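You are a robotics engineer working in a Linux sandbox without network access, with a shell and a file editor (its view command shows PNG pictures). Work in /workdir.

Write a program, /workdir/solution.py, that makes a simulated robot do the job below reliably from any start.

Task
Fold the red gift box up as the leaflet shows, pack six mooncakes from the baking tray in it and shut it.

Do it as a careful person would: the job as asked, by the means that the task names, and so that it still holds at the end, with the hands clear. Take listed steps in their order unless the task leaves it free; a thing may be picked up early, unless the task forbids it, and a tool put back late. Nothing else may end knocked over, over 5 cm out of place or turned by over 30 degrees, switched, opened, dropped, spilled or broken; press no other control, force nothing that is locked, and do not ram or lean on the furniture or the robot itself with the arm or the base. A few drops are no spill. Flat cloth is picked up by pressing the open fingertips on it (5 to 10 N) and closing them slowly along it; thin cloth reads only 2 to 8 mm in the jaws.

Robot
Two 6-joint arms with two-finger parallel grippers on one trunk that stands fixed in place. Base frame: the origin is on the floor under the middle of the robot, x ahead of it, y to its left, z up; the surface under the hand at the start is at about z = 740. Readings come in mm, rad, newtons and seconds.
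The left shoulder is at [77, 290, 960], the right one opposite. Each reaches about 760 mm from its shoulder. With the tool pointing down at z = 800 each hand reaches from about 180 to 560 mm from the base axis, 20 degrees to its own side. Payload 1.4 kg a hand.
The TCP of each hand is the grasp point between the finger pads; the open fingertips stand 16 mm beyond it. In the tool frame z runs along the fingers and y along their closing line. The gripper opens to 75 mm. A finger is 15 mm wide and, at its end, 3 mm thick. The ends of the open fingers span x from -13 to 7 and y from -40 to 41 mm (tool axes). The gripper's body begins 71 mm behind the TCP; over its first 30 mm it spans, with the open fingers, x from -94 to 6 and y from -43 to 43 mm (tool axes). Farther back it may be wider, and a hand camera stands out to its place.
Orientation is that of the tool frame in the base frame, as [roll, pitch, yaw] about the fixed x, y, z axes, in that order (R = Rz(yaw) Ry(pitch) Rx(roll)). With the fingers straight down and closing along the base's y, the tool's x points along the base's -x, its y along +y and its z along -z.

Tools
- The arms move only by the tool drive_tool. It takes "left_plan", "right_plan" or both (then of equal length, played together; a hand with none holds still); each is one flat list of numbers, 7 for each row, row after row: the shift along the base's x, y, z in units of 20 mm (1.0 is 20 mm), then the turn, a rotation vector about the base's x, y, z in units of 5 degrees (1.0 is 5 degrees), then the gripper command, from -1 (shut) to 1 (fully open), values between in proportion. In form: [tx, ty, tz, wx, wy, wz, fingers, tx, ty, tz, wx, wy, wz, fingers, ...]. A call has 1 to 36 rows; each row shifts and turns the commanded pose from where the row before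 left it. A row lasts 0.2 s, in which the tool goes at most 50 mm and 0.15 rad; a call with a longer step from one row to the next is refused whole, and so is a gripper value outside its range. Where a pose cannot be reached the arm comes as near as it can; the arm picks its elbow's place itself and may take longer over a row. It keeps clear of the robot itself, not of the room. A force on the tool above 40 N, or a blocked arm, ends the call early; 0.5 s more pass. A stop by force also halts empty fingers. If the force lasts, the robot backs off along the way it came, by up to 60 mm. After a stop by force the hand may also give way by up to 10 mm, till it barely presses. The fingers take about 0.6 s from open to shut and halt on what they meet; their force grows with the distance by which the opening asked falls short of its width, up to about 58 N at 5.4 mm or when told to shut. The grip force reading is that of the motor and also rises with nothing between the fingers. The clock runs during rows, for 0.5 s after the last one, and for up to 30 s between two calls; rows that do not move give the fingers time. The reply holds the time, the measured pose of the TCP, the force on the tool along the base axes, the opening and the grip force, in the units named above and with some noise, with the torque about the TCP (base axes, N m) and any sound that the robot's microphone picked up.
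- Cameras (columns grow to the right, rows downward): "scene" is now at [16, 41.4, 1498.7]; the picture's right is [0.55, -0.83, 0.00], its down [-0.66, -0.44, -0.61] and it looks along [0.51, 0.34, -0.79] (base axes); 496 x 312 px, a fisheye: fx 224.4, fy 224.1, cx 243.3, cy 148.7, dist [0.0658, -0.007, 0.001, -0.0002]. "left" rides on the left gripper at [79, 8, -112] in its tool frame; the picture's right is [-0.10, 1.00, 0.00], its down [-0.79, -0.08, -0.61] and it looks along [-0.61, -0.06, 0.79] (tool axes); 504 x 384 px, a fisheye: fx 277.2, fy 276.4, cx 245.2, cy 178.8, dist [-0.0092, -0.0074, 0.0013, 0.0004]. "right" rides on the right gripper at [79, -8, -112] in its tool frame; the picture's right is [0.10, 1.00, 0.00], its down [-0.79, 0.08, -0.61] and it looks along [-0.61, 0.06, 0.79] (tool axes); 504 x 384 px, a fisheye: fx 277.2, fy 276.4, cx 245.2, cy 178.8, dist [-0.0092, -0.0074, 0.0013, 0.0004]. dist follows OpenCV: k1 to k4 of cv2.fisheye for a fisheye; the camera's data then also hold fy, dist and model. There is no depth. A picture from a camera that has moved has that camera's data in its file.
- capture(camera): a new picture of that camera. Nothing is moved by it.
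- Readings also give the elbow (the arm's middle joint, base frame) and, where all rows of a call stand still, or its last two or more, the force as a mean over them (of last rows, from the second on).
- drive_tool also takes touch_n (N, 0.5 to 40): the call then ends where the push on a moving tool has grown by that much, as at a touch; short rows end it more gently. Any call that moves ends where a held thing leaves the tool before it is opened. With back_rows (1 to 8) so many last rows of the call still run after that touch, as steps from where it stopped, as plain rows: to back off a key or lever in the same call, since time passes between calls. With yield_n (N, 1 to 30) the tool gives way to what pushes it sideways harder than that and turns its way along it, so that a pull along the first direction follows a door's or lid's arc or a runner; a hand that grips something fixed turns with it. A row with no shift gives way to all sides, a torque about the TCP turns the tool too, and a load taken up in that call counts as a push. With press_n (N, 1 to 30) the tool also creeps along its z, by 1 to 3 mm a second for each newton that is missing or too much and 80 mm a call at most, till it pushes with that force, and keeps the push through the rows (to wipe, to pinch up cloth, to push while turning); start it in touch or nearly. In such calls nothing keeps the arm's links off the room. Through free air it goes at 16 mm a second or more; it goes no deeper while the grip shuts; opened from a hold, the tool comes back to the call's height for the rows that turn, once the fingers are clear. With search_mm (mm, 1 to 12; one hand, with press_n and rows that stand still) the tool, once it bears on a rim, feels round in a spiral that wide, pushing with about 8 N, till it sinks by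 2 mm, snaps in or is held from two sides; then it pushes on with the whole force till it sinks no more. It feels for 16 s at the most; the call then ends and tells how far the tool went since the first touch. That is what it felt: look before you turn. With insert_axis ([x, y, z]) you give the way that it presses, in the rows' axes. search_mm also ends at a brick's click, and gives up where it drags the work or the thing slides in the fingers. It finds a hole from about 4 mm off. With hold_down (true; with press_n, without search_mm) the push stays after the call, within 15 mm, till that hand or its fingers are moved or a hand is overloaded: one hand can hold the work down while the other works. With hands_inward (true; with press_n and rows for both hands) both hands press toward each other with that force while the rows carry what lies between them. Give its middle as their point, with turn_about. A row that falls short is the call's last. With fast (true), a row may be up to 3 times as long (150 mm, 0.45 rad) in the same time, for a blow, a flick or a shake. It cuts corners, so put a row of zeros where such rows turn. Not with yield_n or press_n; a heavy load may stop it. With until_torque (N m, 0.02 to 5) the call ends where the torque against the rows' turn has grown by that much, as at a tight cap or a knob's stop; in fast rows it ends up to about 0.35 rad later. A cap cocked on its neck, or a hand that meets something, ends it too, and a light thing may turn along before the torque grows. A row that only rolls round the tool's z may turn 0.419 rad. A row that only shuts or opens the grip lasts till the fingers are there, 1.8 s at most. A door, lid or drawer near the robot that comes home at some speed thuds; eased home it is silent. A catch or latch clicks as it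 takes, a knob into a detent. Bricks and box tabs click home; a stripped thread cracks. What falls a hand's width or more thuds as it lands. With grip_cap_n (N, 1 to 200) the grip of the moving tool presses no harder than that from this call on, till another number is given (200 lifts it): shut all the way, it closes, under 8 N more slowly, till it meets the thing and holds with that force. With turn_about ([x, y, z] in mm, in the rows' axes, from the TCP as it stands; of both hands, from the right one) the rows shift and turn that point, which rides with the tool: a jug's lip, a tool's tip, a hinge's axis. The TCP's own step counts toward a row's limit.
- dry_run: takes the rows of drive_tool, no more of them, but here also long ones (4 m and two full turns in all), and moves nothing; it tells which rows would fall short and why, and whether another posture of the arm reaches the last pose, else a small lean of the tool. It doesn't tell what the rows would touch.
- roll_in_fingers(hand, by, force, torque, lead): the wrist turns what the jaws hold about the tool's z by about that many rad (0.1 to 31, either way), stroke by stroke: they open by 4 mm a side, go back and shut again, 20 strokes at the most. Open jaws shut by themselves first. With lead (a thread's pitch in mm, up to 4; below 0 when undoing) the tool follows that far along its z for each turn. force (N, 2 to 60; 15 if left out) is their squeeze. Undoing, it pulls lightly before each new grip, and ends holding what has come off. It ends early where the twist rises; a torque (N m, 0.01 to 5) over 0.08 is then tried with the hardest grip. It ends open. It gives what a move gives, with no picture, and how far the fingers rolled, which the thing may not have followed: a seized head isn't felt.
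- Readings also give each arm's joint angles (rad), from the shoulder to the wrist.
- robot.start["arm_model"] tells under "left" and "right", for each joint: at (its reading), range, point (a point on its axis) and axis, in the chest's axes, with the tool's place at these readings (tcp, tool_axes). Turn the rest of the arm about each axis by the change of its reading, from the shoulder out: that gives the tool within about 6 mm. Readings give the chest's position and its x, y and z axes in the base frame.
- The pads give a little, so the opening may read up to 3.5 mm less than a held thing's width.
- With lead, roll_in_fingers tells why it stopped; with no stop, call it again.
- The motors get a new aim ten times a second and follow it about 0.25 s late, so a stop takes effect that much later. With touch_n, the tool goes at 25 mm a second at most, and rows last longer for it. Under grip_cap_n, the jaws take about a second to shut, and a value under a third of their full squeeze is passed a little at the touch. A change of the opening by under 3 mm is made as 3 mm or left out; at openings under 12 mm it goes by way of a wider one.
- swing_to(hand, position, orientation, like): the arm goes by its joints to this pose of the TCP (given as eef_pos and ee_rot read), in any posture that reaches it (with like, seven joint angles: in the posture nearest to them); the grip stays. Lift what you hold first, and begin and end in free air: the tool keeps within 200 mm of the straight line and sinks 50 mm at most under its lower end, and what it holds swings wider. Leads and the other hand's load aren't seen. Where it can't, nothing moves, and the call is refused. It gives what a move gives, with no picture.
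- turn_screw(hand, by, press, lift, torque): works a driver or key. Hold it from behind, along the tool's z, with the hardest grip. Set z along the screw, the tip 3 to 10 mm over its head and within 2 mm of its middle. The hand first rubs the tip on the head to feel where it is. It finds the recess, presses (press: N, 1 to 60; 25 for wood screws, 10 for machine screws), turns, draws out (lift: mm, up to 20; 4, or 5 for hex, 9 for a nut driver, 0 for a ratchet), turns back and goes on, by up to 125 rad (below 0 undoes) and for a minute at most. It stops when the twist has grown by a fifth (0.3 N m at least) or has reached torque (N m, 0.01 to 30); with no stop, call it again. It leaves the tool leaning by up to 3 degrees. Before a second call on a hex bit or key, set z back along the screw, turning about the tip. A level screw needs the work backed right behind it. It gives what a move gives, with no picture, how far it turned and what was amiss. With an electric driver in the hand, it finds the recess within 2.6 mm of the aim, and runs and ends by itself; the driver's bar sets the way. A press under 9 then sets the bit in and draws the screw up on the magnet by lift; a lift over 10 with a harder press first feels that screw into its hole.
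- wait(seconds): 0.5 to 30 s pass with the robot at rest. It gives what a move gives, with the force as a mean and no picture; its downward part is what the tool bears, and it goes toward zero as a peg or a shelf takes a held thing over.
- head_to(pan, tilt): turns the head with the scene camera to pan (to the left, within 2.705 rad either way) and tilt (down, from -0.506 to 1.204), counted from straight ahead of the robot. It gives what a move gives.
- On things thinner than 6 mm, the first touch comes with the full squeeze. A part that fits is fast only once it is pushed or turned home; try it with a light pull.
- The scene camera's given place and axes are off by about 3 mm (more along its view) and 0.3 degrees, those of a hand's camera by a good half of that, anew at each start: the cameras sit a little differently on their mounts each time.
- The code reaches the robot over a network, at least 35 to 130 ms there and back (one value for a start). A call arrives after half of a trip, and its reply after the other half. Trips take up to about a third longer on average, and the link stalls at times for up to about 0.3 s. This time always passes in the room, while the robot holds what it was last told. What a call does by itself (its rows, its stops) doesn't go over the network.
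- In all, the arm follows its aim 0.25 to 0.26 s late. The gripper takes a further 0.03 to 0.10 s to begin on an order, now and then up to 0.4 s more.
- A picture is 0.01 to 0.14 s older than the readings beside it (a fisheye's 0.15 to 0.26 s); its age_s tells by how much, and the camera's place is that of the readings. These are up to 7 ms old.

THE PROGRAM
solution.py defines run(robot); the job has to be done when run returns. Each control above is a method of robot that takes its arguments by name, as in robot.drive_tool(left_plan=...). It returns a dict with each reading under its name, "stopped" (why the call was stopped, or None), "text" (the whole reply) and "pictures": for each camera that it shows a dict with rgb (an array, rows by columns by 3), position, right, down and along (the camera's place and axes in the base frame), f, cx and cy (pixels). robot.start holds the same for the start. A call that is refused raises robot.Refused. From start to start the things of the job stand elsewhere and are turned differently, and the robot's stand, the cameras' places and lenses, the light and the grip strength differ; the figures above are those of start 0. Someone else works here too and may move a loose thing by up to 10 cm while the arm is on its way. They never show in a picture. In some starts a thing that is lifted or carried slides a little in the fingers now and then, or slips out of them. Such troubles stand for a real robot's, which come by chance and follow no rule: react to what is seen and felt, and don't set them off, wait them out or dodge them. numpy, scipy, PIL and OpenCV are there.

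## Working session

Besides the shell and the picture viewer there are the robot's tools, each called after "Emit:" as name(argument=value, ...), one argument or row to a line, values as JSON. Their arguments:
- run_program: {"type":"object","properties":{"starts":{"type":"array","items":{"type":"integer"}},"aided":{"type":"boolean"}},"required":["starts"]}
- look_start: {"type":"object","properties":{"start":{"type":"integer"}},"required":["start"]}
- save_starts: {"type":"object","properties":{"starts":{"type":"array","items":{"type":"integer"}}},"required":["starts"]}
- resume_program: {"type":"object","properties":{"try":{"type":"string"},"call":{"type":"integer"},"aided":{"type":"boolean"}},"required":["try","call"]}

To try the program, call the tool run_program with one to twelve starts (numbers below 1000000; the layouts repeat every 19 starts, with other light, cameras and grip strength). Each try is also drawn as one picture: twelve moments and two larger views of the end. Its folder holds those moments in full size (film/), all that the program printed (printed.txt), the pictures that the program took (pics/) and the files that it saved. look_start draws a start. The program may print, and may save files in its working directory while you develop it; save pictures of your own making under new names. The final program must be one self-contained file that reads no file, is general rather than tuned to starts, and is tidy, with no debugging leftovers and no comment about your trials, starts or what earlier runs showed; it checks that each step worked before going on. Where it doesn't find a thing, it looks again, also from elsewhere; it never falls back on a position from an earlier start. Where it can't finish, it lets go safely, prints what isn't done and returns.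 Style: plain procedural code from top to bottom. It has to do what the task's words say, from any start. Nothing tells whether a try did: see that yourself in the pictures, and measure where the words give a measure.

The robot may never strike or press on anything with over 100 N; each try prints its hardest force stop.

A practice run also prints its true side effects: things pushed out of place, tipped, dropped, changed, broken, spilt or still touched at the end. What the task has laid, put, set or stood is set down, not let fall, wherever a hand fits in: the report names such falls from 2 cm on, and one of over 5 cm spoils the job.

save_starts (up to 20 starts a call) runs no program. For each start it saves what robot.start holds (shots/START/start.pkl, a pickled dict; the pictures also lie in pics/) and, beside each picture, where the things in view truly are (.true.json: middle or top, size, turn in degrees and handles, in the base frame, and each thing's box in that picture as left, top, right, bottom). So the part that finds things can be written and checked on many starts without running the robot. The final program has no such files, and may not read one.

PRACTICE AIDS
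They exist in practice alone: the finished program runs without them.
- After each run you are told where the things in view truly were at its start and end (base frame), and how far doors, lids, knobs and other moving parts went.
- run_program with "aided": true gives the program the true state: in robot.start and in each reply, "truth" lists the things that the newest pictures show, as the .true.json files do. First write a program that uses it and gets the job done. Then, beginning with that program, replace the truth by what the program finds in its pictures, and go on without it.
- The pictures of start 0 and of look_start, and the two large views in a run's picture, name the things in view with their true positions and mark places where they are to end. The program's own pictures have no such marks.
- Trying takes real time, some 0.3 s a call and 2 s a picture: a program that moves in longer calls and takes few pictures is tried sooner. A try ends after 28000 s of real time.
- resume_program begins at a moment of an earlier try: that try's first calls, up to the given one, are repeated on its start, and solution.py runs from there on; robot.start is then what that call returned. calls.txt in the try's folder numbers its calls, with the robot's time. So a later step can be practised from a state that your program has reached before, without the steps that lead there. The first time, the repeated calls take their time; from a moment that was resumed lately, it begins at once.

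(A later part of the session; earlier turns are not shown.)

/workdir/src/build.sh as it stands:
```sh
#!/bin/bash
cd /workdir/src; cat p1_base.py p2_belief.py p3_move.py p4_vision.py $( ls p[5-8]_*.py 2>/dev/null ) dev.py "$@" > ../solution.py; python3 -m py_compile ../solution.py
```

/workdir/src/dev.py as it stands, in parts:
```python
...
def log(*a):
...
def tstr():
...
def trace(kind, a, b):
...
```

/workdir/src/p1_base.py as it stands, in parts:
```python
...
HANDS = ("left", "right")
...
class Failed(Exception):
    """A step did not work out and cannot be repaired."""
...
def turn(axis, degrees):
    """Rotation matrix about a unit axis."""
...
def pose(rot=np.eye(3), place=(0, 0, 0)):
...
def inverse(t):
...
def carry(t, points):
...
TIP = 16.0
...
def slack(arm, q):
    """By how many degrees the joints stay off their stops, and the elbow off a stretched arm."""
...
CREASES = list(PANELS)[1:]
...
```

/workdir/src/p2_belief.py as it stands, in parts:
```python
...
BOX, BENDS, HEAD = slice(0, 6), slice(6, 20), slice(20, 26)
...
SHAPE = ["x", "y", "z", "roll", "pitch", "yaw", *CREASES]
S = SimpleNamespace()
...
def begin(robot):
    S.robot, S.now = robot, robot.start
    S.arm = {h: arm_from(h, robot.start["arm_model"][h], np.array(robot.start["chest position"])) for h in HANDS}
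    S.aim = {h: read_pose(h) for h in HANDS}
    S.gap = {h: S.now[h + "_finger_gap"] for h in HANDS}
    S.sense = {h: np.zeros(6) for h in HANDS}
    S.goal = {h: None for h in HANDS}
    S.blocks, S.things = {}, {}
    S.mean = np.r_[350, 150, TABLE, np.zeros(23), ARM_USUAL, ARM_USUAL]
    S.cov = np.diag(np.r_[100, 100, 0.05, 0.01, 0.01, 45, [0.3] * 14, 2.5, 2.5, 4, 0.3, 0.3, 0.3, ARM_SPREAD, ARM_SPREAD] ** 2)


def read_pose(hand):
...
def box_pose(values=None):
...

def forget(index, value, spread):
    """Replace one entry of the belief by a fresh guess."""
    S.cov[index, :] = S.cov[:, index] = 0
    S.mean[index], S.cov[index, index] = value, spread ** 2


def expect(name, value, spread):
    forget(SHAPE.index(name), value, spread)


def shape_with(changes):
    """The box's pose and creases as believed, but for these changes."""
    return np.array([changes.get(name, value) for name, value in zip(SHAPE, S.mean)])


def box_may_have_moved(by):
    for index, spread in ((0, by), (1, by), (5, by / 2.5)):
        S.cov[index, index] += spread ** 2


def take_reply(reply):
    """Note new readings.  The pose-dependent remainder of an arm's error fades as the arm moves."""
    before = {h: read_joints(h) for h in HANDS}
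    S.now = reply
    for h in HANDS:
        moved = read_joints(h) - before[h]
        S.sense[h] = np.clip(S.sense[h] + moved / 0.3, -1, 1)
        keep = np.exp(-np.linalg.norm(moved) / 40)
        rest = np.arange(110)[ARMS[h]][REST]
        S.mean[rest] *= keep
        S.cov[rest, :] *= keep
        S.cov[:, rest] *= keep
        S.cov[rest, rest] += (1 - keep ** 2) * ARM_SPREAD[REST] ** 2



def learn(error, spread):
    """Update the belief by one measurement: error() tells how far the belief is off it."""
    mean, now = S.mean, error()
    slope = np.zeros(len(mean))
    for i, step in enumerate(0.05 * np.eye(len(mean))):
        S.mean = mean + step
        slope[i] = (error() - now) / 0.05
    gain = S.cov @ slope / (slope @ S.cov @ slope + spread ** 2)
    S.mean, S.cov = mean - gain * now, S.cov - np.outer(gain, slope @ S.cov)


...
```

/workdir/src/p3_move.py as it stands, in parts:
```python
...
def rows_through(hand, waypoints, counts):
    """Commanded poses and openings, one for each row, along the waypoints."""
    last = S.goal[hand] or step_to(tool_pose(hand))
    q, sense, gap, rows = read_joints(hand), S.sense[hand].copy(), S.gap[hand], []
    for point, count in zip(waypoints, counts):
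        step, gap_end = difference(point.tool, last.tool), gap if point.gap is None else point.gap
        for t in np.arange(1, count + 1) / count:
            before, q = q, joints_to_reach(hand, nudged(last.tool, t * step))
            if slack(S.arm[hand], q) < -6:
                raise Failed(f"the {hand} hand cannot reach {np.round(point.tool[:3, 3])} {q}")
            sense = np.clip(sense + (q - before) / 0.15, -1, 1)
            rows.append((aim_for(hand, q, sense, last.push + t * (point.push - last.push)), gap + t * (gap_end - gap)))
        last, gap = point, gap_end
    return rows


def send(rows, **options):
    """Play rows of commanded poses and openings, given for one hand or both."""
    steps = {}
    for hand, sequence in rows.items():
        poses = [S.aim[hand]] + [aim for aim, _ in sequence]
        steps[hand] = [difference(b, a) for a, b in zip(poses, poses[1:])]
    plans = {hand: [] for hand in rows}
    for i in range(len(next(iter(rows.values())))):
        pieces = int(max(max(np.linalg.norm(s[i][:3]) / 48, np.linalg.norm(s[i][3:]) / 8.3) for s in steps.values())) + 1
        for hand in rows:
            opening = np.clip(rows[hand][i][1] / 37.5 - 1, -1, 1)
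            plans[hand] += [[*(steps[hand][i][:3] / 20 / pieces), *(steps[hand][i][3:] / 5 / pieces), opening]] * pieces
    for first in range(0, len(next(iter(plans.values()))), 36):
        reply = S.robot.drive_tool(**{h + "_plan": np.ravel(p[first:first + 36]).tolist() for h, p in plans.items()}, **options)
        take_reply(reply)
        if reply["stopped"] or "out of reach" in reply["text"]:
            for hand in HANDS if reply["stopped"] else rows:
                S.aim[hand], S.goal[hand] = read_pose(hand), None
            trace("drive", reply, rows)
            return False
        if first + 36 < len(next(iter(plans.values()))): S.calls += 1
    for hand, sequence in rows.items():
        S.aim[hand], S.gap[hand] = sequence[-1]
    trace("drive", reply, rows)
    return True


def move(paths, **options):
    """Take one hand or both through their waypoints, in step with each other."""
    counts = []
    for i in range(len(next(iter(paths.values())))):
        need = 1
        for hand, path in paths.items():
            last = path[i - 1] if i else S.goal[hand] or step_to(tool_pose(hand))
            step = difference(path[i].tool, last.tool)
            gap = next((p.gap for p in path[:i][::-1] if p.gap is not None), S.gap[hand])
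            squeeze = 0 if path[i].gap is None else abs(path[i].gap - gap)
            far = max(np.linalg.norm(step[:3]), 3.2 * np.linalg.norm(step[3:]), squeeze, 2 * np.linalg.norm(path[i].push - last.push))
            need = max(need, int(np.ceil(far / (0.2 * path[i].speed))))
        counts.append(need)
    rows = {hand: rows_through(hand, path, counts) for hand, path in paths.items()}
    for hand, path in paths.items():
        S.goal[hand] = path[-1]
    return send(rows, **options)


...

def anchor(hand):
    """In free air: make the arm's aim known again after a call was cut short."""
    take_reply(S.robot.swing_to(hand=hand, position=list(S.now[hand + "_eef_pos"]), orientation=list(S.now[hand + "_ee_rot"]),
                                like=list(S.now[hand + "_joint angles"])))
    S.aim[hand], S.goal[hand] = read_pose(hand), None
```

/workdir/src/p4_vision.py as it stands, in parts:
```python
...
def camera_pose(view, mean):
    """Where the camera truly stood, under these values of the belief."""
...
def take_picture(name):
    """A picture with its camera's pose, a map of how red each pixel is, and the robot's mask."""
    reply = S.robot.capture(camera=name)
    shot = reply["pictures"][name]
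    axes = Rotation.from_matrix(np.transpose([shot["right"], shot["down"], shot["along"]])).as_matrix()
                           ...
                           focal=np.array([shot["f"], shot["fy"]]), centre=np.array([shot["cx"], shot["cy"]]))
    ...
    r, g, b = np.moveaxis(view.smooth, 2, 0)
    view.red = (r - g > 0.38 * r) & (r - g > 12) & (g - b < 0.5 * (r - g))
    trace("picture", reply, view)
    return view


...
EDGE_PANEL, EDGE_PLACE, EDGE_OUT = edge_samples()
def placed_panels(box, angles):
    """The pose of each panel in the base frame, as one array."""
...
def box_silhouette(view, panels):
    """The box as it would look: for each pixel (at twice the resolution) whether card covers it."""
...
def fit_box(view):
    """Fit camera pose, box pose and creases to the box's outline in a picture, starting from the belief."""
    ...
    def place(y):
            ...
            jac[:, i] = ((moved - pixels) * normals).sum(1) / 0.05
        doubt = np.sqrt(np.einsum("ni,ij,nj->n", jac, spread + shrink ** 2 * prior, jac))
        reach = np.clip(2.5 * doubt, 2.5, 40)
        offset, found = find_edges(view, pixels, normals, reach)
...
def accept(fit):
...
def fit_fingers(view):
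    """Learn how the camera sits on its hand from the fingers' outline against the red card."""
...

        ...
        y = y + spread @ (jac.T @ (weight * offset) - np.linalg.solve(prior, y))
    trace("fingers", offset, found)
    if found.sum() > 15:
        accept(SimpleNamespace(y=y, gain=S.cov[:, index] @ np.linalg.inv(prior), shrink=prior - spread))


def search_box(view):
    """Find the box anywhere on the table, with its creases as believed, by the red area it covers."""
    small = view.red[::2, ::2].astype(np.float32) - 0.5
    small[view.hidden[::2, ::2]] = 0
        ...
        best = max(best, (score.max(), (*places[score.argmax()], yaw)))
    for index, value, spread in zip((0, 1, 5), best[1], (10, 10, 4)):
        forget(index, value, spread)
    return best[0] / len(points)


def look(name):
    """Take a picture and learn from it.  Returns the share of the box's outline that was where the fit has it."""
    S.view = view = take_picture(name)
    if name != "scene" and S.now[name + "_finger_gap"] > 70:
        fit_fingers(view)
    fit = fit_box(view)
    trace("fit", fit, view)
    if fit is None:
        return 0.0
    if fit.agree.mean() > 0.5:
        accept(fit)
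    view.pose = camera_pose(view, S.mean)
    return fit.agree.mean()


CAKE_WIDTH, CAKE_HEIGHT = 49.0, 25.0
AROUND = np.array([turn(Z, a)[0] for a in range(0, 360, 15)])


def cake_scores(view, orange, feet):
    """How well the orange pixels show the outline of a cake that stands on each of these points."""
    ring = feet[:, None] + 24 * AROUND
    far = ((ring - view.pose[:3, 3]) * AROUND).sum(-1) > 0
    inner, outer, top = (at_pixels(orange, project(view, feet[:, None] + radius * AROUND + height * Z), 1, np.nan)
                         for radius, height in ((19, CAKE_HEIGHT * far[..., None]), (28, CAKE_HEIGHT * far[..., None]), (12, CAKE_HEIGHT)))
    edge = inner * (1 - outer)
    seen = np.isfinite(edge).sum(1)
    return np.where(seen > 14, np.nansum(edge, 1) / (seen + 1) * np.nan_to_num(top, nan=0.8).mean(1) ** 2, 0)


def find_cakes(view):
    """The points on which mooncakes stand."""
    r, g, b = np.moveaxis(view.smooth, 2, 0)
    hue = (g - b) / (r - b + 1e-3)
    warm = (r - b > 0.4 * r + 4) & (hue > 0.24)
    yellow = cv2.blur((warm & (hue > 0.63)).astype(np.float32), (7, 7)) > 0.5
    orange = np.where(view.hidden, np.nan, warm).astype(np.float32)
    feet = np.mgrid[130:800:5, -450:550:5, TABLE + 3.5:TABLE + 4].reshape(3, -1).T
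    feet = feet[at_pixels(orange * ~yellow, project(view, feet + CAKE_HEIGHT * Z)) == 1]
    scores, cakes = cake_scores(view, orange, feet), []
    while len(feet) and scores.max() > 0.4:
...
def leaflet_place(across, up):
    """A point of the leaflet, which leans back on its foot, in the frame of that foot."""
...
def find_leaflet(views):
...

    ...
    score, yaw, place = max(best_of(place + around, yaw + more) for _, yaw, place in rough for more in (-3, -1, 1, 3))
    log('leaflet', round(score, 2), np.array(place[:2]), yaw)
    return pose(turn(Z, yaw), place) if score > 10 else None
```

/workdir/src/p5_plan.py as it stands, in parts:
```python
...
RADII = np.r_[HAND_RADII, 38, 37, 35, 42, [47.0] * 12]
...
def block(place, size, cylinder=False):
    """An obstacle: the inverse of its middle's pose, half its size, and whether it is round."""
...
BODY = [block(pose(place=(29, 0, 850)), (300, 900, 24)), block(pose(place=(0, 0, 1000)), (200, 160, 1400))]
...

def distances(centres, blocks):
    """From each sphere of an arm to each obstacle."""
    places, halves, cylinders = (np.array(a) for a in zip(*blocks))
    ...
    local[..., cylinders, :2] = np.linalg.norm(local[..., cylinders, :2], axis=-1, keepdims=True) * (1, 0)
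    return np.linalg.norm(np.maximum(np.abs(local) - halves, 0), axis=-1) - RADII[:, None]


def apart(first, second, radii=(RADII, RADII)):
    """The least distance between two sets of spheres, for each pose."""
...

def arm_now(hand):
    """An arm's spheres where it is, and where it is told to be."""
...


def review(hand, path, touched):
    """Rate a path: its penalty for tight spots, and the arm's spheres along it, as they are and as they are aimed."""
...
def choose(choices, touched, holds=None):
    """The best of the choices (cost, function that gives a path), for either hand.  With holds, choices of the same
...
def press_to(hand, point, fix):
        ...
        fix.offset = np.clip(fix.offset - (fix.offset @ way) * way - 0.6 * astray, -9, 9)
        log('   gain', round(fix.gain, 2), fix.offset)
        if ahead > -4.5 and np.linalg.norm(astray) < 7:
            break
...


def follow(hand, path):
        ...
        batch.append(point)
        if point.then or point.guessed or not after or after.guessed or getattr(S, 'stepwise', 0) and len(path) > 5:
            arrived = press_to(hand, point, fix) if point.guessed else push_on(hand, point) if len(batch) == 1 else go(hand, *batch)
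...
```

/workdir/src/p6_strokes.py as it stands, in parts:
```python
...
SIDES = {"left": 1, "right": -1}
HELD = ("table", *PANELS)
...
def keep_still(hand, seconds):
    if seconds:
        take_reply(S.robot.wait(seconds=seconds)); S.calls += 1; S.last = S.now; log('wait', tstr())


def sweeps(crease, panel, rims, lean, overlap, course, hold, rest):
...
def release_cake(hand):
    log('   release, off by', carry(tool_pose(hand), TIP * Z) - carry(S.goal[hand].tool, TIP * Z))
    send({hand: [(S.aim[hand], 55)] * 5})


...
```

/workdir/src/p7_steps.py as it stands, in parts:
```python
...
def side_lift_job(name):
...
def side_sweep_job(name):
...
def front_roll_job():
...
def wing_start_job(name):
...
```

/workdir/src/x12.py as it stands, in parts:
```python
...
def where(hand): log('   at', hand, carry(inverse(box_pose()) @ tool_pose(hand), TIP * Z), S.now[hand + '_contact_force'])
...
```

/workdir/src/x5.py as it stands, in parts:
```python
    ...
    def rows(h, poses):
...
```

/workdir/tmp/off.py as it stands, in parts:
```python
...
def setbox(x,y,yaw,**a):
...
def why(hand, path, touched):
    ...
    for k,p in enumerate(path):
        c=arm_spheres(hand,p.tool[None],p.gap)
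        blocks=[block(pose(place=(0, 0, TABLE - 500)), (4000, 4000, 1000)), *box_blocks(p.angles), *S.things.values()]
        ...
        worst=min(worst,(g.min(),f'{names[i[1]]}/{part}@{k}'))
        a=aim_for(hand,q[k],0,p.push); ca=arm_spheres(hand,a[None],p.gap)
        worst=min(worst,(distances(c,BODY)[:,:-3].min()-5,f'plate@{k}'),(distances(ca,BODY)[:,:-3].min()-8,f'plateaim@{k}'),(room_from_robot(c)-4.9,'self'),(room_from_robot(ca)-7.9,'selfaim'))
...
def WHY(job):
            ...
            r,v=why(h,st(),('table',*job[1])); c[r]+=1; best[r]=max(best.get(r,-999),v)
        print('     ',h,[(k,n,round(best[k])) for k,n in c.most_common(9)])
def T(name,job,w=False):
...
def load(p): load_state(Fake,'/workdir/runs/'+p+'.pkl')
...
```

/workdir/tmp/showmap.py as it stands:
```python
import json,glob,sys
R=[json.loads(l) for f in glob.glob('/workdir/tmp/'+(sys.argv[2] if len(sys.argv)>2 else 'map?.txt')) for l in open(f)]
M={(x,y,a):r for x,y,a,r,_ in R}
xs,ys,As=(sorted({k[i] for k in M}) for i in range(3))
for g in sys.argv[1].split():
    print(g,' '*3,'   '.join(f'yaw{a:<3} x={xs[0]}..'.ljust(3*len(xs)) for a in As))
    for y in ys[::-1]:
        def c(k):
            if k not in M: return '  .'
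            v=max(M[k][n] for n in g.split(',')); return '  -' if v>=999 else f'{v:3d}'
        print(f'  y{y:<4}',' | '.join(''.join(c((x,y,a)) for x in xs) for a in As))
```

```bash
cd /workdir/src; cp -r /workdir/src /workdir/src_before_pipeline; python3 - <<'E'
s=open('p4_vision.py').read()
# search_box returns a guess
s=s.replace('''    for index, value, spread in zip((0, 1, 5), best[1], (10, 10, 4)):
        forget(index, value, spread)
    return best[0] / len(points)
''','''    return dict(zip(("x", "y", "yaw"), best[1]))
''')
s=s.replace('''"""Find the box anywhere on the table, with its creases as believed, by the red area it covers."""
    small = view.red[::2, ::2].astype(np.float32) - 0.5''','''"""Roughly where on the table the box is, with its creases as believed, by the red area it covers."""
    small = view.red[::2, ::2].astype(np.float32) - 0.5''')
s=s.replace('''    view.red = (r - g > 0.38 * r) & (r - g > 12) & (g - b < 0.5 * (r - g))
    trace("picture", reply, view)
''','''    view.red = (r - g > 0.38 * r) & (r - g > 12) & (g - b < 0.5 * (r - g))
    view.warm = r - b > 0.25 * r + 2
    trace("picture", reply, view)  #D
''')
old=s[s.index("def look(name):"):s.index("CAKE_WIDTH, CAKE_HEIGHT")]
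new='''def look(name):
    """Take a picture and learn from it.  Returns the share of the box's outline that is where the fit has it."""
    S.view = view = take_picture(name)
    if name != "scene" and S.now[name + "_finger_gap"] > 70:
        fit_fingers(view)
    fit = fit_box(view)
    trace("fit", fit, view)  #D
    if fit and fit.agree.mean() > 0.6:
        accept(fit)
    view.pose = camera_pose(view, S.mean)
    return fit.agree.mean() if fit else 1.0


def misfit(view, shape):
    """How many pixels tell against the box having this pose and these creases."""
    card = cv2.blur(25 * box_silhouette(view, placed_panels(shape[BOX], shape[BENDS])), (5, 5))[::2, ::2]
    return np.count_nonzero(np.where(card == 25, ~view.warm, (card == 0) & view.red) & ~view.hidden)


def suppose(view, belief, changes):
    """What becomes of a belief with these guesses put in and the box fitted anew, and how well it suits the picture."""
    S.mean, S.cov = belief.mean.copy(), belief.cov.copy()
    for name, value in changes.items():
        expect(name, value, 5 if name == "yaw" else 10)
    fit = fit_box(view)
    if fit:
        accept(fit)
    view.pose = camera_pose(view, S.mean)
    return SimpleNamespace(mean=S.mean, cov=S.cov, misfit=misfit(view, S.mean), agreement=fit.agree.mean() if fit else 0, fit=fit)


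def observe(*guesses):
    """With the hands at rest: find the box as it is, though it may have been moved or have sprung open.  The guesses
    are other states that its creases may be in.  Returns the share of its outline that was found."""
    S.view = view = take_picture("scene")
    prior = SimpleNamespace(mean=S.mean, cov=S.cov)
    best, changes = suppose(view, prior, {}), {}
    for _ in range(3):
        if best.agreement > 0.97:
            break
        S.mean, options = best.mean, list(guesses)
        if best.agreement < 0.85:
            options.append(search_box(view))
        options.append(min(({name: angle} for name in CREASES for angle in range(0, 121, 10)), key=lambda c: misfit(view, shape_with(c))))
        trial, option = min(((suppose(view, prior, {**changes, **o}), o) for o in options), key=lambda pair: pair[0].misfit)
        log('   alt', best.misfit, round(best.agreement, 2), '->', trial.misfit, round(trial.agreement, 2), option)  #D
        if trial.misfit > best.misfit - 20:
            break
        best, changes = trial, {**changes, **option}
    S.mean, S.cov = (best.mean, best.cov) if best.agreement > 0.6 else (prior.mean, prior.cov)
    view.pose = camera_pose(view, S.mean)
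    trace("seen", best.fit, view)  #D
    return best.agreement


'''
s=s.replace(old,new)
s=s.replace('''    trace("fingers", offset, found)\n''','')
s=s.replace("    log('leaflet', round(score, 2), np.array(place[:2]), yaw)\n","    log('leaflet', round(score, 2), np.array(place[:2]), yaw)  #D\n")
open('p4_vision.py','w').write(s)

s=open('p2_belief.py').read()
old=s[s.index("def forget("):s.index("def shape_with")]
s=s.replace(old,'''def expect(name, value, spread):
    """Replace one entry of the belief by a fresh guess."""
    index = SHAPE.index(name)
    S.cov[index, :] = S.cov[:, index] = 0
    S.mean[index], S.cov[index, index] = value, spread ** 2


''')
old=s[s.index("def box_may_have_moved"):s.index("def take_reply")]
s=s.replace(old,'''def doubt(name, by):
    """Grow less sure of one entry of the belief, up to a limit."""
    index = SHAPE.index(name)
    S.cov[index, index] += np.clip(64 - S.cov[index, index], 0, by ** 2)


def box_may_have_moved(by):
    for name, spread in (("x", by), ("y", by), ("yaw", by / 2.5)):
        doubt(name, spread)


''')
s=s.replace('''    S.now = reply
    for h in HANDS:''','''    S.now = reply
    S.clicks += str(reply.get("heard")).count("click")
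    for h in HANDS:''')
s=s.replace("    S.blocks, S.things = {}, {}\n","    S.blocks, S.things, S.cakes, S.clicks = {}, {}, {}, 0\n")
s=s.replace("\n\n\n\ndef learn","\n\n\ndef learn")
open('p2_belief.py','w').write(s)
s=open('p4_vision.py').read()
s=s.replace("        doubt = np.sqrt(np.einsum","        unsure = np.sqrt(np.einsum").replace("np.clip(2.5 * doubt, 2.5, 40)","np.clip(2.5 * unsure, 2.5, 40)")
open('p4_vision.py','w').write(s)

s=open('p3_move.py').read()
s=s.replace('''            if slack(S.arm[hand], q) < -6:
                raise Failed(f"the {hand} hand cannot reach {np.round(point.tool[:3, 3])} {q}")
''','')
old=s[s.index("        if reply[\"stopped\"] or \"out of reach\""):s.index("def move(")]
s=s.replace(old,'''        if reply["stopped"] or "out of reach" in reply["text"]:
            for hand in HANDS if reply["stopped"] else rows:
                S.aim[hand], S.goal[hand] = read_pose(hand), None
                S.gap[hand] = S.gap[hand] if reply[hand + "_grip_force"] > 2 else reply[hand + "_finger_gap"]
            trace("drive", reply, rows)  #D
            return False
        if first + 36 < len(next(iter(plans.values()))): S.calls += 1  #D
    for hand, sequence in rows.items():
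        S.aim[hand], S.gap[hand] = sequence[-1]
    trace("drive", reply, rows)  #D
    return True


''')
s=s.replace('''    S.calls += 1
    if "fall short" in text: log('DRY', text[:200])
''','''    S.calls += 1  #D
    if "fall short" in text: log('DRY', text[:200])  #D
''')
s=s.replace("\n\n\n\ndef anchor","\n\n\ndef anchor")
s=s.replace('''like=list(S.now[hand + "_joint angles"])))
''','''like=list(S.now[hand + "_joint angles"])))
    S.calls += 1  #D
''')
open('p3_move.py','w').write(s)
s=open('p5_plan.py').read()
s=s.replace("        log('   gain', round(fix.gain, 2), fix.offset)\n","")
s=s.replace('''        if point.then or point.guessed or not after or after.guessed or getattr(S, 'stepwise', 0) and len(path) > 5:''','''        if S.stepwise and not (point.then or point.guessed) and len(path) > 5: point.then = lambda hand: True  #D
        if point.then or point.guessed or not after or after.guessed:''')
open('p5_plan.py','w').write(s)
s=open('p6_strokes.py').read()
s=s.replace('''        take_reply(S.robot.wait(seconds=seconds)); S.calls += 1; S.last = S.now; log('wait', tstr())''','''        take_reply(S.robot.wait(seconds=seconds))
        S.calls += 1; S.last = S.now; log('wait', tstr())  #D''')
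s=s.replace("carry(S.goal[hand].tool, TIP * Z))\n    send","carry(S.goal[hand].tool, TIP * Z))  #D\n    send")
open('p6_strokes.py','w').write(s)
E
sleep 570; wc -l ../tmp/map?.txt
```

```text
  21 ../tmp/map0.txt
  26 ../tmp/map1.txt
  47 total
```

```bash
sleep 575; wc -l /workdir/tmp/map?.txt | tail -1
```

```text
   67 total
```

```bash
sleep 575; wc -l /workdir/tmp/map?.txt | tail -1
```

```text
   83 total
```

```bash
sleep 570; cd /workdir/tmp; wc -l map?.txt | tail -1; python3 showmap.py "ll rl ls,rs lfe,rfe lbe,rbe fl fr bl lwl,rwl lws,rws bs flap lid"
```

```text
   91 total
ll     yaw-10 x=300..       yaw5   x=300..       yaw20  x=300..       yaw35  x=300..       yaw50  x=300..    
  y230    .  .  .  .  .  . |   -  -  -  -  -  - |   -  -  -  - 18  - |   .  - 15 10  .  . |   .  .  .  .  .  .
  y180    .  .  .  .  .  . |   - 19 22  9 14 14 |   - 14  8  7  7 12 |   . 10  4  7  7  . |   .  .  .  .  .  .
  y130    -  - 12 14 15 20 |  23  7  5  5  7  7 |   5  2  6  4  5  7 |   5  5  2  4  4  7 |  11  6  3  4  7  7
  y80     - 27  7  9  8 12 |   7  6  2  5  4  7 |   4  6  2  2  2  4 |   3  2  2  2  2  4 |  10  6  8  2  4  7
rl     yaw-10 x=300..       yaw5   x=300..       yaw20  x=300..       yaw35  x=300..       yaw50  x=300..    
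  y230    .  .  .  .  .  . |   6  0  1  1  1  2 |   5  4  4  1  3  6 |   . 20  4  7  .  . |   .  .  .  .  .  .
  y180    .  .  .  .  .  . |   2  0  0  0  2  2 |   8  2  6  3  4  2 |   . 21  4  4  3  . |   .  .  .  .  .  .
  y130    1  0  0  0  1  1 |   5  0  0  1  4  2 |   8  2  3  4  3  2 |   - 20  6  4  3  3 |   -  - 24 11  9 11
  y80     1  0  0  3  1  1 |   3  0  2  1  1  1 |  12  6  3  1  2  5 |   - 24 10  8  7  7 |   -  - 25 12 11 14
ls,rs     yaw-10 x=300..       yaw5   x=300..       yaw20  x=300..       yaw35  x=300..       yaw50  x=300..    
  y230    .  .  .  .  .  . |   5  1  2  4  5  5 |   7  4  2  6  5  5 |   . 18 11  7  .  . |   .  .  .  .  .  .
  y180    .  .  .  .  .  . |   4  1  1  1  1  4 |   9  4  2  1  1  5 |   . 17  7  4  6  . |   .  .  .  .  .  .
  y130    3  1  0  0  2  4 |   4  0  1  1  1  1 |   6  3  1  2  3  4 |  23 14  8  4  3  5 |   -  - 22  7 12  9
  y80     3  1  0  0  0  0 |   4  0  0  1  0  2 |   6  3  1  0  2  1 |  23 16  6  2  3  3 |   -  - 21  7  7  9
lfe,rfe     yaw-10 x=300..       yaw5   x=300..       yaw20  x=300..       yaw35  x=300..       yaw50  x=300..    
  y230    .  .  .  .  .  . |   -  - 24 36 34 39 |   -  -  - 27 24 25 |   .  -  - 33  .  . |   .  .  .  .  .  .
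  y180    .  .  .  .  .  . |   -  - 23 20 18 22 |   -  -  - 21 20 18 |   .  -  - 25 22  . |   .  .  .  .  .  .
  y130    -  - 22 15 13 15 |   -  - 23 13 17 14 |   -  -  - 17 18 17 |   -  -  - 24 18 17 |   -  -  -  - 20 18
  y80     -  - 22 13 10 12 |   -  - 16 13 11 11 |   -  -  - 18 13 16 |   -  -  - 20 17 15 |   -  -  - 27 17 17
lbe,rbe     yaw-10 x=300..       yaw5   x=300..       yaw20  x=300..       yaw35  x=300..       yaw50  x=300..    
  y230    .  .  .  .  .  . |  25 45 56 42 31 41 |  41 39 26 27 37 39 |   . 24 24 21  .  . |   .  .  .  .  .  .
  y180    .  .  .  .  .  . |  13 12 23 36 43 49 |  24 25 27 24 32  - |   . 25 21 22 29  . |   .  .  .  .  .  .
  y130   17 12 13 11 13 24 |  13 12 14 16 38  - |  18 22 18 27 34  - |  25 21 21 26 34  - |  19 18 15 17 20  -
  y80    14 15 11 10 13 15 |  16 12 10 10 16 27 |  17 20 17 22  -  - |  16 15 20 22  -  - |  21 14 14 16  -  -
fl     yaw-10 x=300..       yaw5   x=300..       yaw20  x=300..       yaw35  x=300..       yaw50  x=300..    
  y230    .  .  .  .  .  . |   -  - 16 11  0  0 |   - 15  8  0  0  0 |   .  5  2  2  .  . |   .  .  .  .  .  .
  y180    .  .  .  .  .  . |   -  - 16  5  0  0 |   - 17 10  0  0  2 |   .  7  3  2  2  . |   .  .  .  .  .  .
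  y130    -  - 27 14  7  1 |   -  - 23 13  5  0 |   - 15  7  5  3  4 |   9  2  7  2  6  6 |   4  6  3  4 11  7
  y80     -  - 27 15  5  4 |   -  - 16 12  0  4 |   - 13  6  3  1  2 |   9  8  4  3  7  6 |   1  5  7  4  8  4
fr     yaw-10 x=300..       yaw5   x=300..       yaw20  x=300..       yaw35  x=300..       yaw50  x=300..    
  y230    .  .  .  .  .  . |   -  -  -  -  -  - |   -  -  -  -  - 11 |   .  -  - 22  .  . |   .  .  .  .  .  .
  y180    .  .  .  .  .  . |   -  -  -  -  - 13 |   -  -  -  - 20  7 |   .  -  - 17  7  . |   .  .  .  .  .  .
  y130    -  -  -  - 29 22 |   -  -  -  -  -  7 |   -  -  -  - 20  2 |   -  -  - 15  7  2 |   - 25 14  7  2  7
  y80     -  -  -  - 27  7 |   -  -  -  -  -  4 |   -  -  -  - 20  2 |   -  -  - 15  7  2 |   - 25 14  7  2  2
bl     yaw-10 x=300..       yaw5   x=300..       yaw20  x=300..       yaw35  x=300..       yaw50  x=300..    
  y230    .  .  .  .  .  . |  19 13 16 16 16 17 |  12 13 13 15 15 16 |   . 11 10  9  .  . |   .  .  .  .  .  .
  y180    .  .  .  .  .  . |  27 13 15 15 16 17 |  12 13 16 12 13 14 |   . 11 10 10 12  . |   .  .  .  .  .  .
  y130   15 17 17 17 17 23 |  27 13 16 16 16 17 |  15 17 14 11 13 14 |   9 13 11  7  9 13 |   4  8  6  3  5  7
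  y80    15 13 14 17 19 23 |   - 13 16 13 17 18 |  16 17 14 11 13 15 |  10 14  8  5 10 12 |   4  8  2  2  3  5
lwl,rwl     yaw-10 x=300..       yaw5   x=300..       yaw20  x=300..       yaw35  x=300..       yaw50  x=300..    
  y230    .  .  .  .  .  . |   5  9  -  -  -  - |   -  -  -  -  -  - |   .  -  -  -  .  . |   .  .  .  .  .  .
  y180    .  .  .  .  .  . |   7  9 14  -  -  - |  14  -  -  -  -  - |   .  -  -  -  -  . |   .  .  .  .  .  .
  y130    5  7  8  7  9 13 |   5  7 12 12  -  - |   9 12  -  -  -  - |  23  -  -  -  -  - |   -  -  -  -  -  -
  y80     0  1  5  6  7  9 |   5  5  7 12 14  - |   5  7 12  -  -  - |   7  -  -  -  -  - |   -  -  -  -  -  -
lws,rws     yaw-10 x=300..       yaw5   x=300..       yaw20  x=300..       yaw35  x=300..       yaw50  x=300..    
  y230    .  .  .  .  .  . |  12 21 27 32  -  - |  26  -  -  -  -  - |   .  -  -  -  .  . |   .  .  .  .  .  .
  y180    .  .  .  .  .  . |  10 12 12 27 27  - |  17 24 29  -  -  - |   .  -  -  -  -  . |   .  .  .  .  .  .
  y130    8 10  8 11 14 15 |   8 10 12 12 25 29 |  11 12 20 22  -  - |  16 20 24  -  -  - |  20 28  -  -  -  -
  y80     8  6  8 10 13 15 |   8 10 10 14 12 26 |   8 12 12 16 20  - |  11 13 16 21  -  - |  11 17 20 39  -  -
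bs     yaw-10 x=300..       yaw5   x=300..       yaw20  x=300..       yaw35  x=300..       yaw50  x=300..    
  y230    .  .  .  .  .  . |  35 24 10  7  6 11 |  31 16  8  8  6  6 |   . 16  3  3  .  . |   .  .  .  .  .  .
  y180    .  .  .  .  .  . |  34 11 10  6  6 18 |  27 16  5  6  6  6 |   . 16  4  3  6  . |   .  .  .  .  .  .
  y130   41 19  6  6 14 18 |  33  5  6  6  6 18 |  28 16  4  6  6  6 |  18 18 12  9 10 10 |  18 18 17 21 18 18
  y80    36 16  6  6 18 22 |  35  6  6  6  6 18 |  29 18  9  6  6  6 |  20 20 13 13 13 17 |  19 22 17 24 23 24
flap     yaw-10 x=300..       yaw5   x=300..       yaw20  x=300..       yaw35  x=300..       yaw50  x=300..    
  y230    .  .  .  .  .  . |   8  -  -  -  -  - |   -  -  -  -  -  - |   .  -  -  -  .  . |   .  .  .  .  .  .
  y180    .  .  .  .  .  . |  11  -  -  -  -  - |   -  -  -  -  -  - |   .  6  4  3  6  . |   .  .  .  .  .  .
  y130    6  7  3  3  8  - |   -  -  -  -  -  - |   8 11  -  -  -  - |   3  7  6  3  6  3 |   7  5  2  2  2  2
  y80     4  5  5  5  -  - |   -  -  -  -  -  - |   7  5  5  6  -  - |   4  4  6  3  3  3 |   4  3  4  2  2  2
lid     yaw-10 x=300..       yaw5   x=300..       yaw20  x=300..       yaw35  x=300..       yaw50  x=300..    
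  y230    .  .  .  .  .  . |   -  -  -  - 56  - |   -  - 60 42 40  - |   . 58 42 37  .  . |   .  .  .  .  .  .
  y180    .  .  .  .  .  . |   -  -  - 54 42  - |   -  - 55 38 40 40 |   . 53 40 36 36  . |   .  .  .  .  .  .
  y130    - 67  - 60  -  - |   -  - 63 43 41  - |   -  - 57 38 40 40 |  53 45 43 35 46 43 |  44 38 34 32 36 40
  y80     - 61 46  -  -  - |   -  - 65 45 48  - |   -  - 56 39 39 40 |  51 57 39 35 42 33 |  45 39 35 34 36 40
```

```bash
pkill -f m1.py; cd /workdir/src; python3 - <<'E'
s=open('p5_plan.py').read()
s=s.replace('''def distances(centres, blocks):
    """From each sphere of an arm to each obstacle."""''','''def distances(centres, blocks, radii=RADII):
    """From each sphere, by default those of an arm, to each obstacle."""''')
s=s.replace("axis=-1) - RADII[:, None]\n\n\ndef apart","axis=-1) - radii[:, None]\n\n\ndef apart")
s=s.replace('''def arm_now(hand):''','''def room_for_box(changes):
    """How far the box's edges would stay from the things round it, with its pose and creases changed like this."""
    shape = shape_with(changes)
    places = placed_panels(shape[BOX], shape[BENDS])[EDGE_PANEL]
    points = np.einsum("nij,nj->ni", places[:, :3, :2], EDGE_PLACE) + places[:, :3, 3]
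    return distances(points, [*BODY, *(S.things[name] for name in S.things if not is_packed(name))], np.zeros(1)).min()


def is_packed(name):
    return name in S.cakes and np.all(np.abs(carry(inverse(box_pose()), S.cakes[name])[:2]) < (70, 95))


def arm_now(hand):''')
open('p5_plan.py','w').write(s)
s=open('p4_vision.py').read()
s+='''

def note_leaflet(foot):
    board = foot @ pose(turn(X, -27), leaflet_place(0, 150)) @ pose(place=10 * Y)
    S.things["leaflet"], S.things["leaflet's foot"] = block(board, (440, 40, 320)), block(foot, (440, 210, 8))


def note_tray(cakes):
    """The tray lies under the two rows of cakes."""
    middle = np.mean(cakes, 0)
    along = np.linalg.svd(np.subtract(cakes, middle))[2][0]
    S.things["tray"] = block(pose(np.column_stack([along, np.cross(Z, along), Z]), middle + 2.5 * Z), (270, 190, 12))


def note_cakes(cakes):
    S.things = {name: thing for name, thing in S.things.items() if name not in S.cakes}
    S.cakes = {f"cake {i}": foot for i, foot in enumerate(cakes)}
    S.things.update({name: block(pose(place=foot + CAKE_HEIGHT / 2 * Z), (CAKE_WIDTH, CAKE_WIDTH, CAKE_HEIGHT), True) for name, foot in S.cakes.items()})
'''
open('p4_vision.py','w').write(s)
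E
./build.sh xc.py x14.py; cd ../tmp; cat > lay.py <<'E'
exec(open('/workdir/tmp/off.py').read())
LEAF={0:(650,540,-95),1:(302,765,-37),2:(722,519,-75),3:(738,530,-73),4:(682,552,-89),5:(758,437,-91),6:(718,546,-95),7:(239,637,-49),8:(226,639,-45),9:(246,591,-46),10:(313,652,-61),11:(857,424,-71),12:(363,770,-25),13:(282,681,-57),14:(759,443,-81),15:(366,664,-29),16:(303,655,-51),17:(419,703,-40),18:(730,468,-85)}
LAY={}
for i in range(19):
    tr=[t for c in ('scene','left','right') for t in json.load(open(f'/workdir/shots/{i}/pics/000_{c}.true.json'))['things']]
    b=[t for t in tr if t['name']=='red gift box'][0]
    cakes=[np.array([*c,743.5]) for c in {tuple(t['centre'][:2]) for t in tr if t['name']=='mooncake'}]
    LAY[i]=((*b['centre'][:2],b['yaw']+90),cakes)
def layout(i):
    S.things={}; S.cakes={}; note_cakes(LAY[i][1]); note_tray(LAY[i][1]); note_leaflet(pose(turn(Z,LEAF[i][2]),(*LEAF[i][:2],740))); setbox(*LAY[i][0])
st1=dict(side=86); st2=dict(side=87,ear=90); st3=dict(side=90,ear=90,front=90,top=82,inner=98)
def cost(job):
    c,touched,h=job; return round(min(choose(c,('table',*touched),h)[0],999))
DIAG=[1,7,8,9,10,12,13,15,16,17]
E
cat > m2.py <<'E'
exec(open('/workdir/tmp/lay.py').read())
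import itertools
print([len(LAY[i][1]) for i in range(19)])
P=list(itertools.product(range(240,361,30),range(80,321,30),range(-10,51,10)))
free={}
for i in DIAG:
    layout(i); setbox(300,150,0,**st3)
    for p in P:
        if room_for_box(dict(x=p[0],y=p[1],yaw=p[2]))>5: free.setdefault(p,[]).append(i)
S.things={}
for a in range(-10,51,10):
    print('yaw',a)
    for y in range(320,79,-30):
        row=[]
        for x in range(240,361,30):
            setbox(x,y,a,**st3,back=8); f=free.get((x,y,a),[])
            c=cost(wing_start_job('right')) if f else 999
            row.append((f'{c:2d}:'+''.join('0123456789abcdefghi'[i] for i in f) if c<999 else '-').ljust(14))
        if any(r.strip()!='-' for r in row): print(' ',y,*row)
E
time OMP_NUM_THREADS=1 python3 m2.py
```

```text
[6, 6, 6, 6, 6, 6, 6, 6, 6, 6, 6, 6, 6, 6, 6, 6, 6, 6, 6]
yaw -10
  320  0:1cdfgh       0:1cdfgh       0:1dfh         2:1dfh         0:1df        
  290  0:178acdfgh    2:18adfgh      0:8adfgh       0:8adfg        0:adfg       
  260  0:9adfgh       0:adfg         0:adfg         0:adfg         5:dfg        
  230  0:9afg         0:9afg         1:9adfg        5:9df          5:9df        
  200  5:9afg         5:9            5:9            5:d            6:df         
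  170  4:9            5:9           -              -              -             
yaw 0
  320  0:1cdfh        0:1cdh         0:1cdh         0:1dfh         3:1dfh       
  290  0:178acdfgh    0:178acdfgh    0:178adfgh     1:178adfgh     5:178adfgh   
  260  0:178acdfgh    0:178adfgh     5:78adfgh      5:78adfg       5:78adfg     
  230  5:9adfgh       5:9adfgh       5:9adfg        5:9adfg        9:789dfg     
  200  5:9afgh        5:9adfg        7:9adf         9:9df         10:9df        
  170  5:9afg         4:9            7:9            8:9d           9:9df        
  140  3:9            5:9           -              -              -             
yaw 10
  320  0:1ch          0:1cd          0:1cd          5:1cd          5:1cd        
  290  0:1cdfh        2:18cdgh       5:178acdgh     5:178adgh      6:178adfgh   
  260  5:178acdfgh    5:178acdfgh    5:178adfgh     5:178adfgh    -             
  230  5:1789acdfgh   5:1789adfgh    9:789adfgh    -              -             
  200  7:9adfgh      12:9adfgh       9:9adfg       14:9adfg       -             
  170  6:9adfg        7:9adfg       12:9adf         9:9df         15:9df        
  140  5:9afg         4:9f           7:9f          12:9f           9:9f         
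  110  0:9           -              -              -              -             
  80  0:9           -              -              -              -             
yaw 20
  320  0:1c           5:1c           5:1c           5:1cd         14:1cd        
  290  5:1ch          5:1cdh         5:18cd         9:178cdg      -             
  260  5:18cdfh       6:178cdfh     13:178acdgh    -              -             
  230 12:178acdfh    -              -              -              -             
  200  9:178acdfgh   13:1789adfgh   -              -              -             
  170  7:189adfgh    12:9adfgh      14:9adfg       -              -             
  140  8:9adfgh       7:9adfg       12:9adfg       14:9df         -             
  110  5:9afg         5:9af          7:9f          12:9f          14:9f         
  80  0:9            5:9           -              -              -             
yaw 30
  320  5:c            5:c            5:c           -              -             
  290  5:1c           7:1c          -              -              -             
  260 11:1ch         -              -              -              -             
  200 14:178cdfh     -              -              -              -             
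  170 12:178acdfgh   14:1789acdfgh  -              -              -             
  140  7:1789acdfgh  12:9adfgh      14:9adfg       -              -             
  110  5:9adfgh       7:9adfg       12:9adfg       18:9afg        -             
  80  5:9afg         5:9afg         7:9f          12:9f          -             
yaw 40
  320  5:c           10:c           -              -              -             
  290 11:c           -              -              -              -             
  140 12:178acdfgh   -              -              -              -             
  110  7:178acdfgh   12:189adfgh    -              -              -             
  80  5:9adfgh       5:9adfgh      10:9afg        -              -             
yaw 50
  320 12:c           -              -              -              -             
  110 15:178acdfgh   -              -              -              -             
  80  9:1789acdfgh  -              -              -              -             
real	1m10.394s
user	1m9.325s
sys	0m0.208s
```

```bash
cd /workdir/tmp; cat > m3.py <<'E'
exec(open('/workdir/tmp/lay.py').read())
import itertools
XS=range(330,451,30)
for title,st,As,ys in (('sides up',st1,(5,20,35,50),(280,255,230,205,180,155,130)),('back 33',{**st3,'back':33,'wing':100,'flap':50},(20,35,50),(230,205,180,155,130,105))):
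    bad={}
    for i in range(19):
        layout(i); setbox(300,150,0,**st)
        for p in itertools.product(XS,ys,As):
            if room_for_box(dict(x=p[0],y=p[1],yaw=p[2]))<6: bad.setdefault(p,[]).append(i)
    print(title,'BLOCKED in layouts; x=330..450')
    for a in As:
        for y in ys: print(a,y,*[(''.join('0123456789abcdefghi'[i] for i in bad.get((x,y,a),[])) or '.').ljust(16) for x in XS])
E
OMP_NUM_THREADS=1 python3 m3.py; cat > m4.py <<'E'
exec(open('/workdir/tmp/lay.py').read())
for i in range(19)[int(sys.argv[1])::2]:
    layout(i); p=LAY[i][0]; r=[]
    for n in SIDES:
        setbox(*p); a=cost(side_lift_job(n)); setbox(*p,**{n+' side':12}); r+=[(a,cost(side_sweep_job(n)))]
    print(i,p,r,round(room_for_box({})))
E
OMP_NUM_THREADS=1 python3 m4.py 0 & OMP_NUM_THREADS=1 python3 m4.py 1; wait
```

```text
sides up BLOCKED in layouts; x=330..450
5 280 04569ci          0234569cei       0234569cei       0234569cei       0234569bcei     
5 255 014569chi        0124569cehi      0234569cehi      023456cehi       023456cei       
5 230 014567chi        012456cehi       0123456cehi      0123456cehi      0123456cehi     
5 205 014578chi        01245678achi     012345678acehi   012345678acehi   012345678cehi   
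5 180 0178acghi        0145678acghi     01245678aceghi   012345678acehi   012345678acehi  
5 155 178acdgh         1578acdghi       1578acdeghi      012578acdeghi    0123578acdeghi  
5 130 1789acdfgh       15789acdfghi     15789acdeghi     1578acdefghi     12578acdefghi   
20 280 04569afhi        024569efhi       0234569cefhi     0234569cei       023456ei        
20 255 04569cfi         02456cei         023456cei        023456cei        023456cei       
20 230 0456ci           02456cei         023456cei        023456cei        023456cei       
20 205 01456ci          0456cehi         02456cehi        0234567cei       012345678cehi   
20 180 01456chi         014567chi        01245678cehi     012345678cehi    012345678cehi   
20 155 014678ch         0145678achi      01245678acdehi   012345678acdehi  012345678cdehi  
20 130 0178acdgh        012578acdghi     0124578acdehi    012345678acdeghi 012345678acdeghi
35 280 046789adfghi     024569aefghi     0234569aefghi    023456aefhi      023456befhi     
35 255 0469afghi        024569aefghi     023456aefhi      023456efhi       023456efi       
35 230 0469afgi         02456efi         023456cefhi      023456cefi       023456cei       
35 205 046i             02456ci          023456cei        023456cei        012345678cei    
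35 180 046c             0456ci           02456cei         012345678cdei    012345678cdehi  
35 155 024c             0234567chi       012345678cdehi   012345678cdehi   012345678cdehi  
35 130 012367chi        012345678cdehi   012345678cdehi   012345678cdehi   012345678cdeghi 
50 280 0146789adfgh     01246789adfghi   023456789adefghi 02345679adefghi  0234569aefghi   
50 255 046789adfgh      046789adfghi     02345679adefghi  0234569aefghi    01234569aefghi  
50 230 046789adfgh      046789adfghi     024569aefghi     01234569aefghi   012345678acdefhi
50 205 046789adfg       0469afgh         0124569afghi     01234568adefi    012345678cdefhi 
50 180 02469ag          0123469afg       01234568di       012345678cdei    012345678cdefhi 
50 155 023469agi        0123468i         012345678cdi     012345678cdehi   012345678acdefhi
50 130 01234568ei       012345678cdei    012345678cdefhi  012345678cdefhi  012345678acdefghi
back 33 BLOCKED in layouts; x=330..450
20 230 .                0                0                046              0456ci          
20 205 .                0                0                047c             0145678chi      
20 180 .                7                0178c            0178c            014678ch        
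20 155 .                178c             0178cd           0178cdh          01478cdh        
20 130 178cd            178cd            178cdh           178cdgh          178acdgh        
20 105 1278cd           12378cdh         12378cdghi       12378acdfghi     12378acdfghi    
35 230 .                0                0                046              0456ci          
35 205 .                .                0                04               0145678ci       
35 180 .                .                0                0178cd           014578cdhi      
35 155 .                .                178cd            0178cdh          01578cdh        
35 130 1                178cd            178cd            0178cdh          0178cdgh        
35 105 123678cdi        123678cdi        123678cdhi       123678cdfghi     0123678acdfghi  
50 230 9ag              09g              0                046              0467            
50 205 9a               0                0                0146             014678c         
50 180 .                .                01               0178c            014678ch        
50 155 .                1                178cd            0178cd           0178ch          
50 130 1                178cd            178cd            178cdh           0178acdfgh      
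50 105 1238di           12378cdi         123678cdfhi      123678acdfghi    123678acdfghi   
0 (405.0, 160.0, 5.0) [(11, 1), (0, 0)] 1
2 (438.0, 181.0, 18.0) [(9, 1), (5, 1)] 0
4 (414.0, 167.0, -17.0) [(999, 2), (0, 0)] 6
6 (407.0, 161.0, -7.0) [(999, 1), (0, 2)] 26
8 (344.0, 203.0, 30.0) [(25, 999), (15, 13)] 9
10 (348.0, 223.0, 18.0) [(999, 999), (999, 0)] 31
12 (353.0, 246.0, 40.0) [(23, 12), (13, 3)] 44
14 (370.0, 162.0, -25.0) [(999, 1), (0, 2)] 1
16 (284.0, 142.0, 40.0) [(15, 999), (999, 2)] 1
18 (373.0, 197.0, 16.0) [(13, 1), (3, 0)] 0
1 (365.0, 271.0, 16.0) [(999, 8), (1, 1)] 40
3 (357.0, 171.0, 8.0) [(10, 1), (0, 1)] 35
5 (460.0, 164.0, 27.0) [(7, 5), (4, 3)] 0
7 (279.0, 132.0, 54.0) [(43, 999), (999, 28)] 0
9 (385.0, 110.0, 65.0) [(21, 999), (10, 999)] 2
11 (423.0, 166.0, 16.0) [(8, 1), (2, 1)] 70
13 (252.0, 163.0, 36.0) [(999, 999), (999, 5)] 0
15 (295.0, 119.0, 51.0) [(10, 999), (999, 7)] 9
17 (395.0, 232.0, 44.0) [(10, 11), (8, 9)] 0
```

```bash
cd /workdir/tmp; sed -i 's/c=arm_spheres(hand,p.tool\[None\],p.gap)/c=arm_spheres(hand,p.tool[None],p.width)/; s/ca=arm_spheres(hand,a\[None\],p.gap)/ca=arm_spheres(hand,a[None],p.width)/; s/\[(k,n,round(best\[k\])) for k,n in c.most_common(9)\]/*[f"{k}:{n},{round(best[k])}" for k,n in sorted(c.items(),key=lambda e:-best[e[0]])[:5]]/' off.py; cat > m5.py <<'E'
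exec(open('/workdir/tmp/lay.py').read())
def HW(job):
    for h in HANDS:
        ok=sum(1 for c,p in job[2] if review(h,p(),HELD)); print('      hold',h,ok,end='')
    print()
for i in [7,9,10,13,16][int(sys.argv[1])::2]:
    layout(i); p=LAY[i][0]; print('LAYOUT',i,p)
    for n in SIDES:
        setbox(*p); j=side_lift_job(n); c=cost(j); print('  lift',n,c)
        if c>30: WHY(j); HW(j)
        setbox(*p,**{n+' side':12}); j=side_sweep_job(n); c=cost(j); print('  sweep',n,c)
        if c>30: WHY(j)
if sys.argv[1]=='1':
    S.things={}
    for p in ((380,150,20),(360,200,30),(400,140,5)):
        setbox(*p,**st2,front=22); print('roll',p); WHY(front_roll_job())
E
export OMP_NUM_THREADS=1; python3 m5.py 0 > a.out & python3 m5.py 1 > b.out; wait; cat a.out b.out
```

```text
LAYOUT 7 (279.0, 132.0, 54.0)
  lift left 43
      left ok tray/tip@2:33,11 tray/tip@2:6,2 J4+:13,0 tray/body@2:2,-6
      right ok tray/tip@2:9,10 tray/tip@2:2,2 J4+:7,-2 J3-:12,-27 J6+:18,-62
      hold left 11      hold right 1
  sweep left 999
      left J3+:38,0 J6-:24,-24 J6+:19,-29 J4-:6,-32 J2-:21,-34
      right J6-:13,-4 J3-:91,-4 J4+:8,-6 plateaim@0:14,-55
  lift right 999
      left J4+:1,0 J3+:23,-1 J6-:5,-3 J6+:6,-6 plateaim@3:3,-19
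      right J3-:23,-2 J6-:22,-40 plateaim@0:8,-55 J4+:1,-66
      hold left 267      hold right 163
  sweep right 28
LAYOUT 10 (348.0, 223.0, 18.0)
  lift left 999
      left ok table/fing@2:8,48 ok plateaim@5:5,43 ok right front ear/cam@2:1,24 ok plateaim@14:1,9 J4+:10,-2
      right plateaim@12:2,-3 J3-:38,-9 J6-:12,-26 J4+:2,-44
      hold left 182      hold right 0
  sweep left 999
      left J3+:5,-1 J6+:49,-2 J4+:6,-2 plateaim@3:9,-8 leaflet/link@3:3,-9
      right J3-:70,-109 J4+:56,-196
  lift right 999
      left J3+:3,-1 J4+:8,-2 plateaim@16:1,-8 plateaim@5:1,-8 leaflet/body@1:1,-10
      right J3-:49,-53 J4+:5,-253
      hold left 281      hold right 128
  sweep right 0
LAYOUT 16 (284.0, 142.0, 40.0)
  lift left 15
  sweep left 999
      left J3+:26,-3 plateaim@1:8,-6 leaflet/link@4:1,-8 J6+:21,-20 J4-:4,-22
      right J6-:1,-2 J3-:125,-18
  lift right 999
      left J3+:24,0 J4+:3,-2 J6-:11,-8 plateaim@3:4,-15 plateaim@5:1,-16
      right J3-:36,-17 J6-:15,-25 plateaim@0:3,-55
      hold left 260      hold right 179
  sweep right 2
LAYOUT 9 (385.0, 110.0, 65.0)
  lift left 21
  sweep left 999
      left J3+:45,0 plateaim@3:10,-1 J6-:18,-1 J6+:32,-5 plateaim@1:6,-7
      right J6-:33,-7 J3-:49,-9 J4+:12,-17 plateaim@3:4,-45 plateaim@0:24,-48
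  lift right 10
  sweep right 999
      left J3-:126,-72
      right J3-:118,-8 J6+:5,-11 cake 2/cam@4:1,-12 cake 4/body@2:1,-17 cake 2/body@2:1,-17
LAYOUT 13 (252.0, 163.0, 36.0)
  lift left 999
      left ok tray/tip@2:10,39 ok plateaim@14:1,32 ok tray/fing@2:3,31 ok plateaim@5:6,31 ok tray/body@2:2,27
      right plateaim@12:7,-7 J4+:8,-16 J3-:13,-17 plateaim@5:1,-24 plateaim@8:1,-31
      hold left 15      hold right 0
  sweep left 999
      left J3+:27,0 J6+:32,-9 J1+:2,-10 plateaim@1:8,-20 leaflet/link@4:1,-27
      right J3-:126,-33
  lift right 999Traceback (most recent call last):
  File "/workdir/tmp/m5.py", line 10, in <module>
    if c>30: WHY(j); HW(j)
             ~~~^^^
  File "<string>", line 36, in WHY
TypeError: type numpy.ndarray doesn't define __round__ method
```

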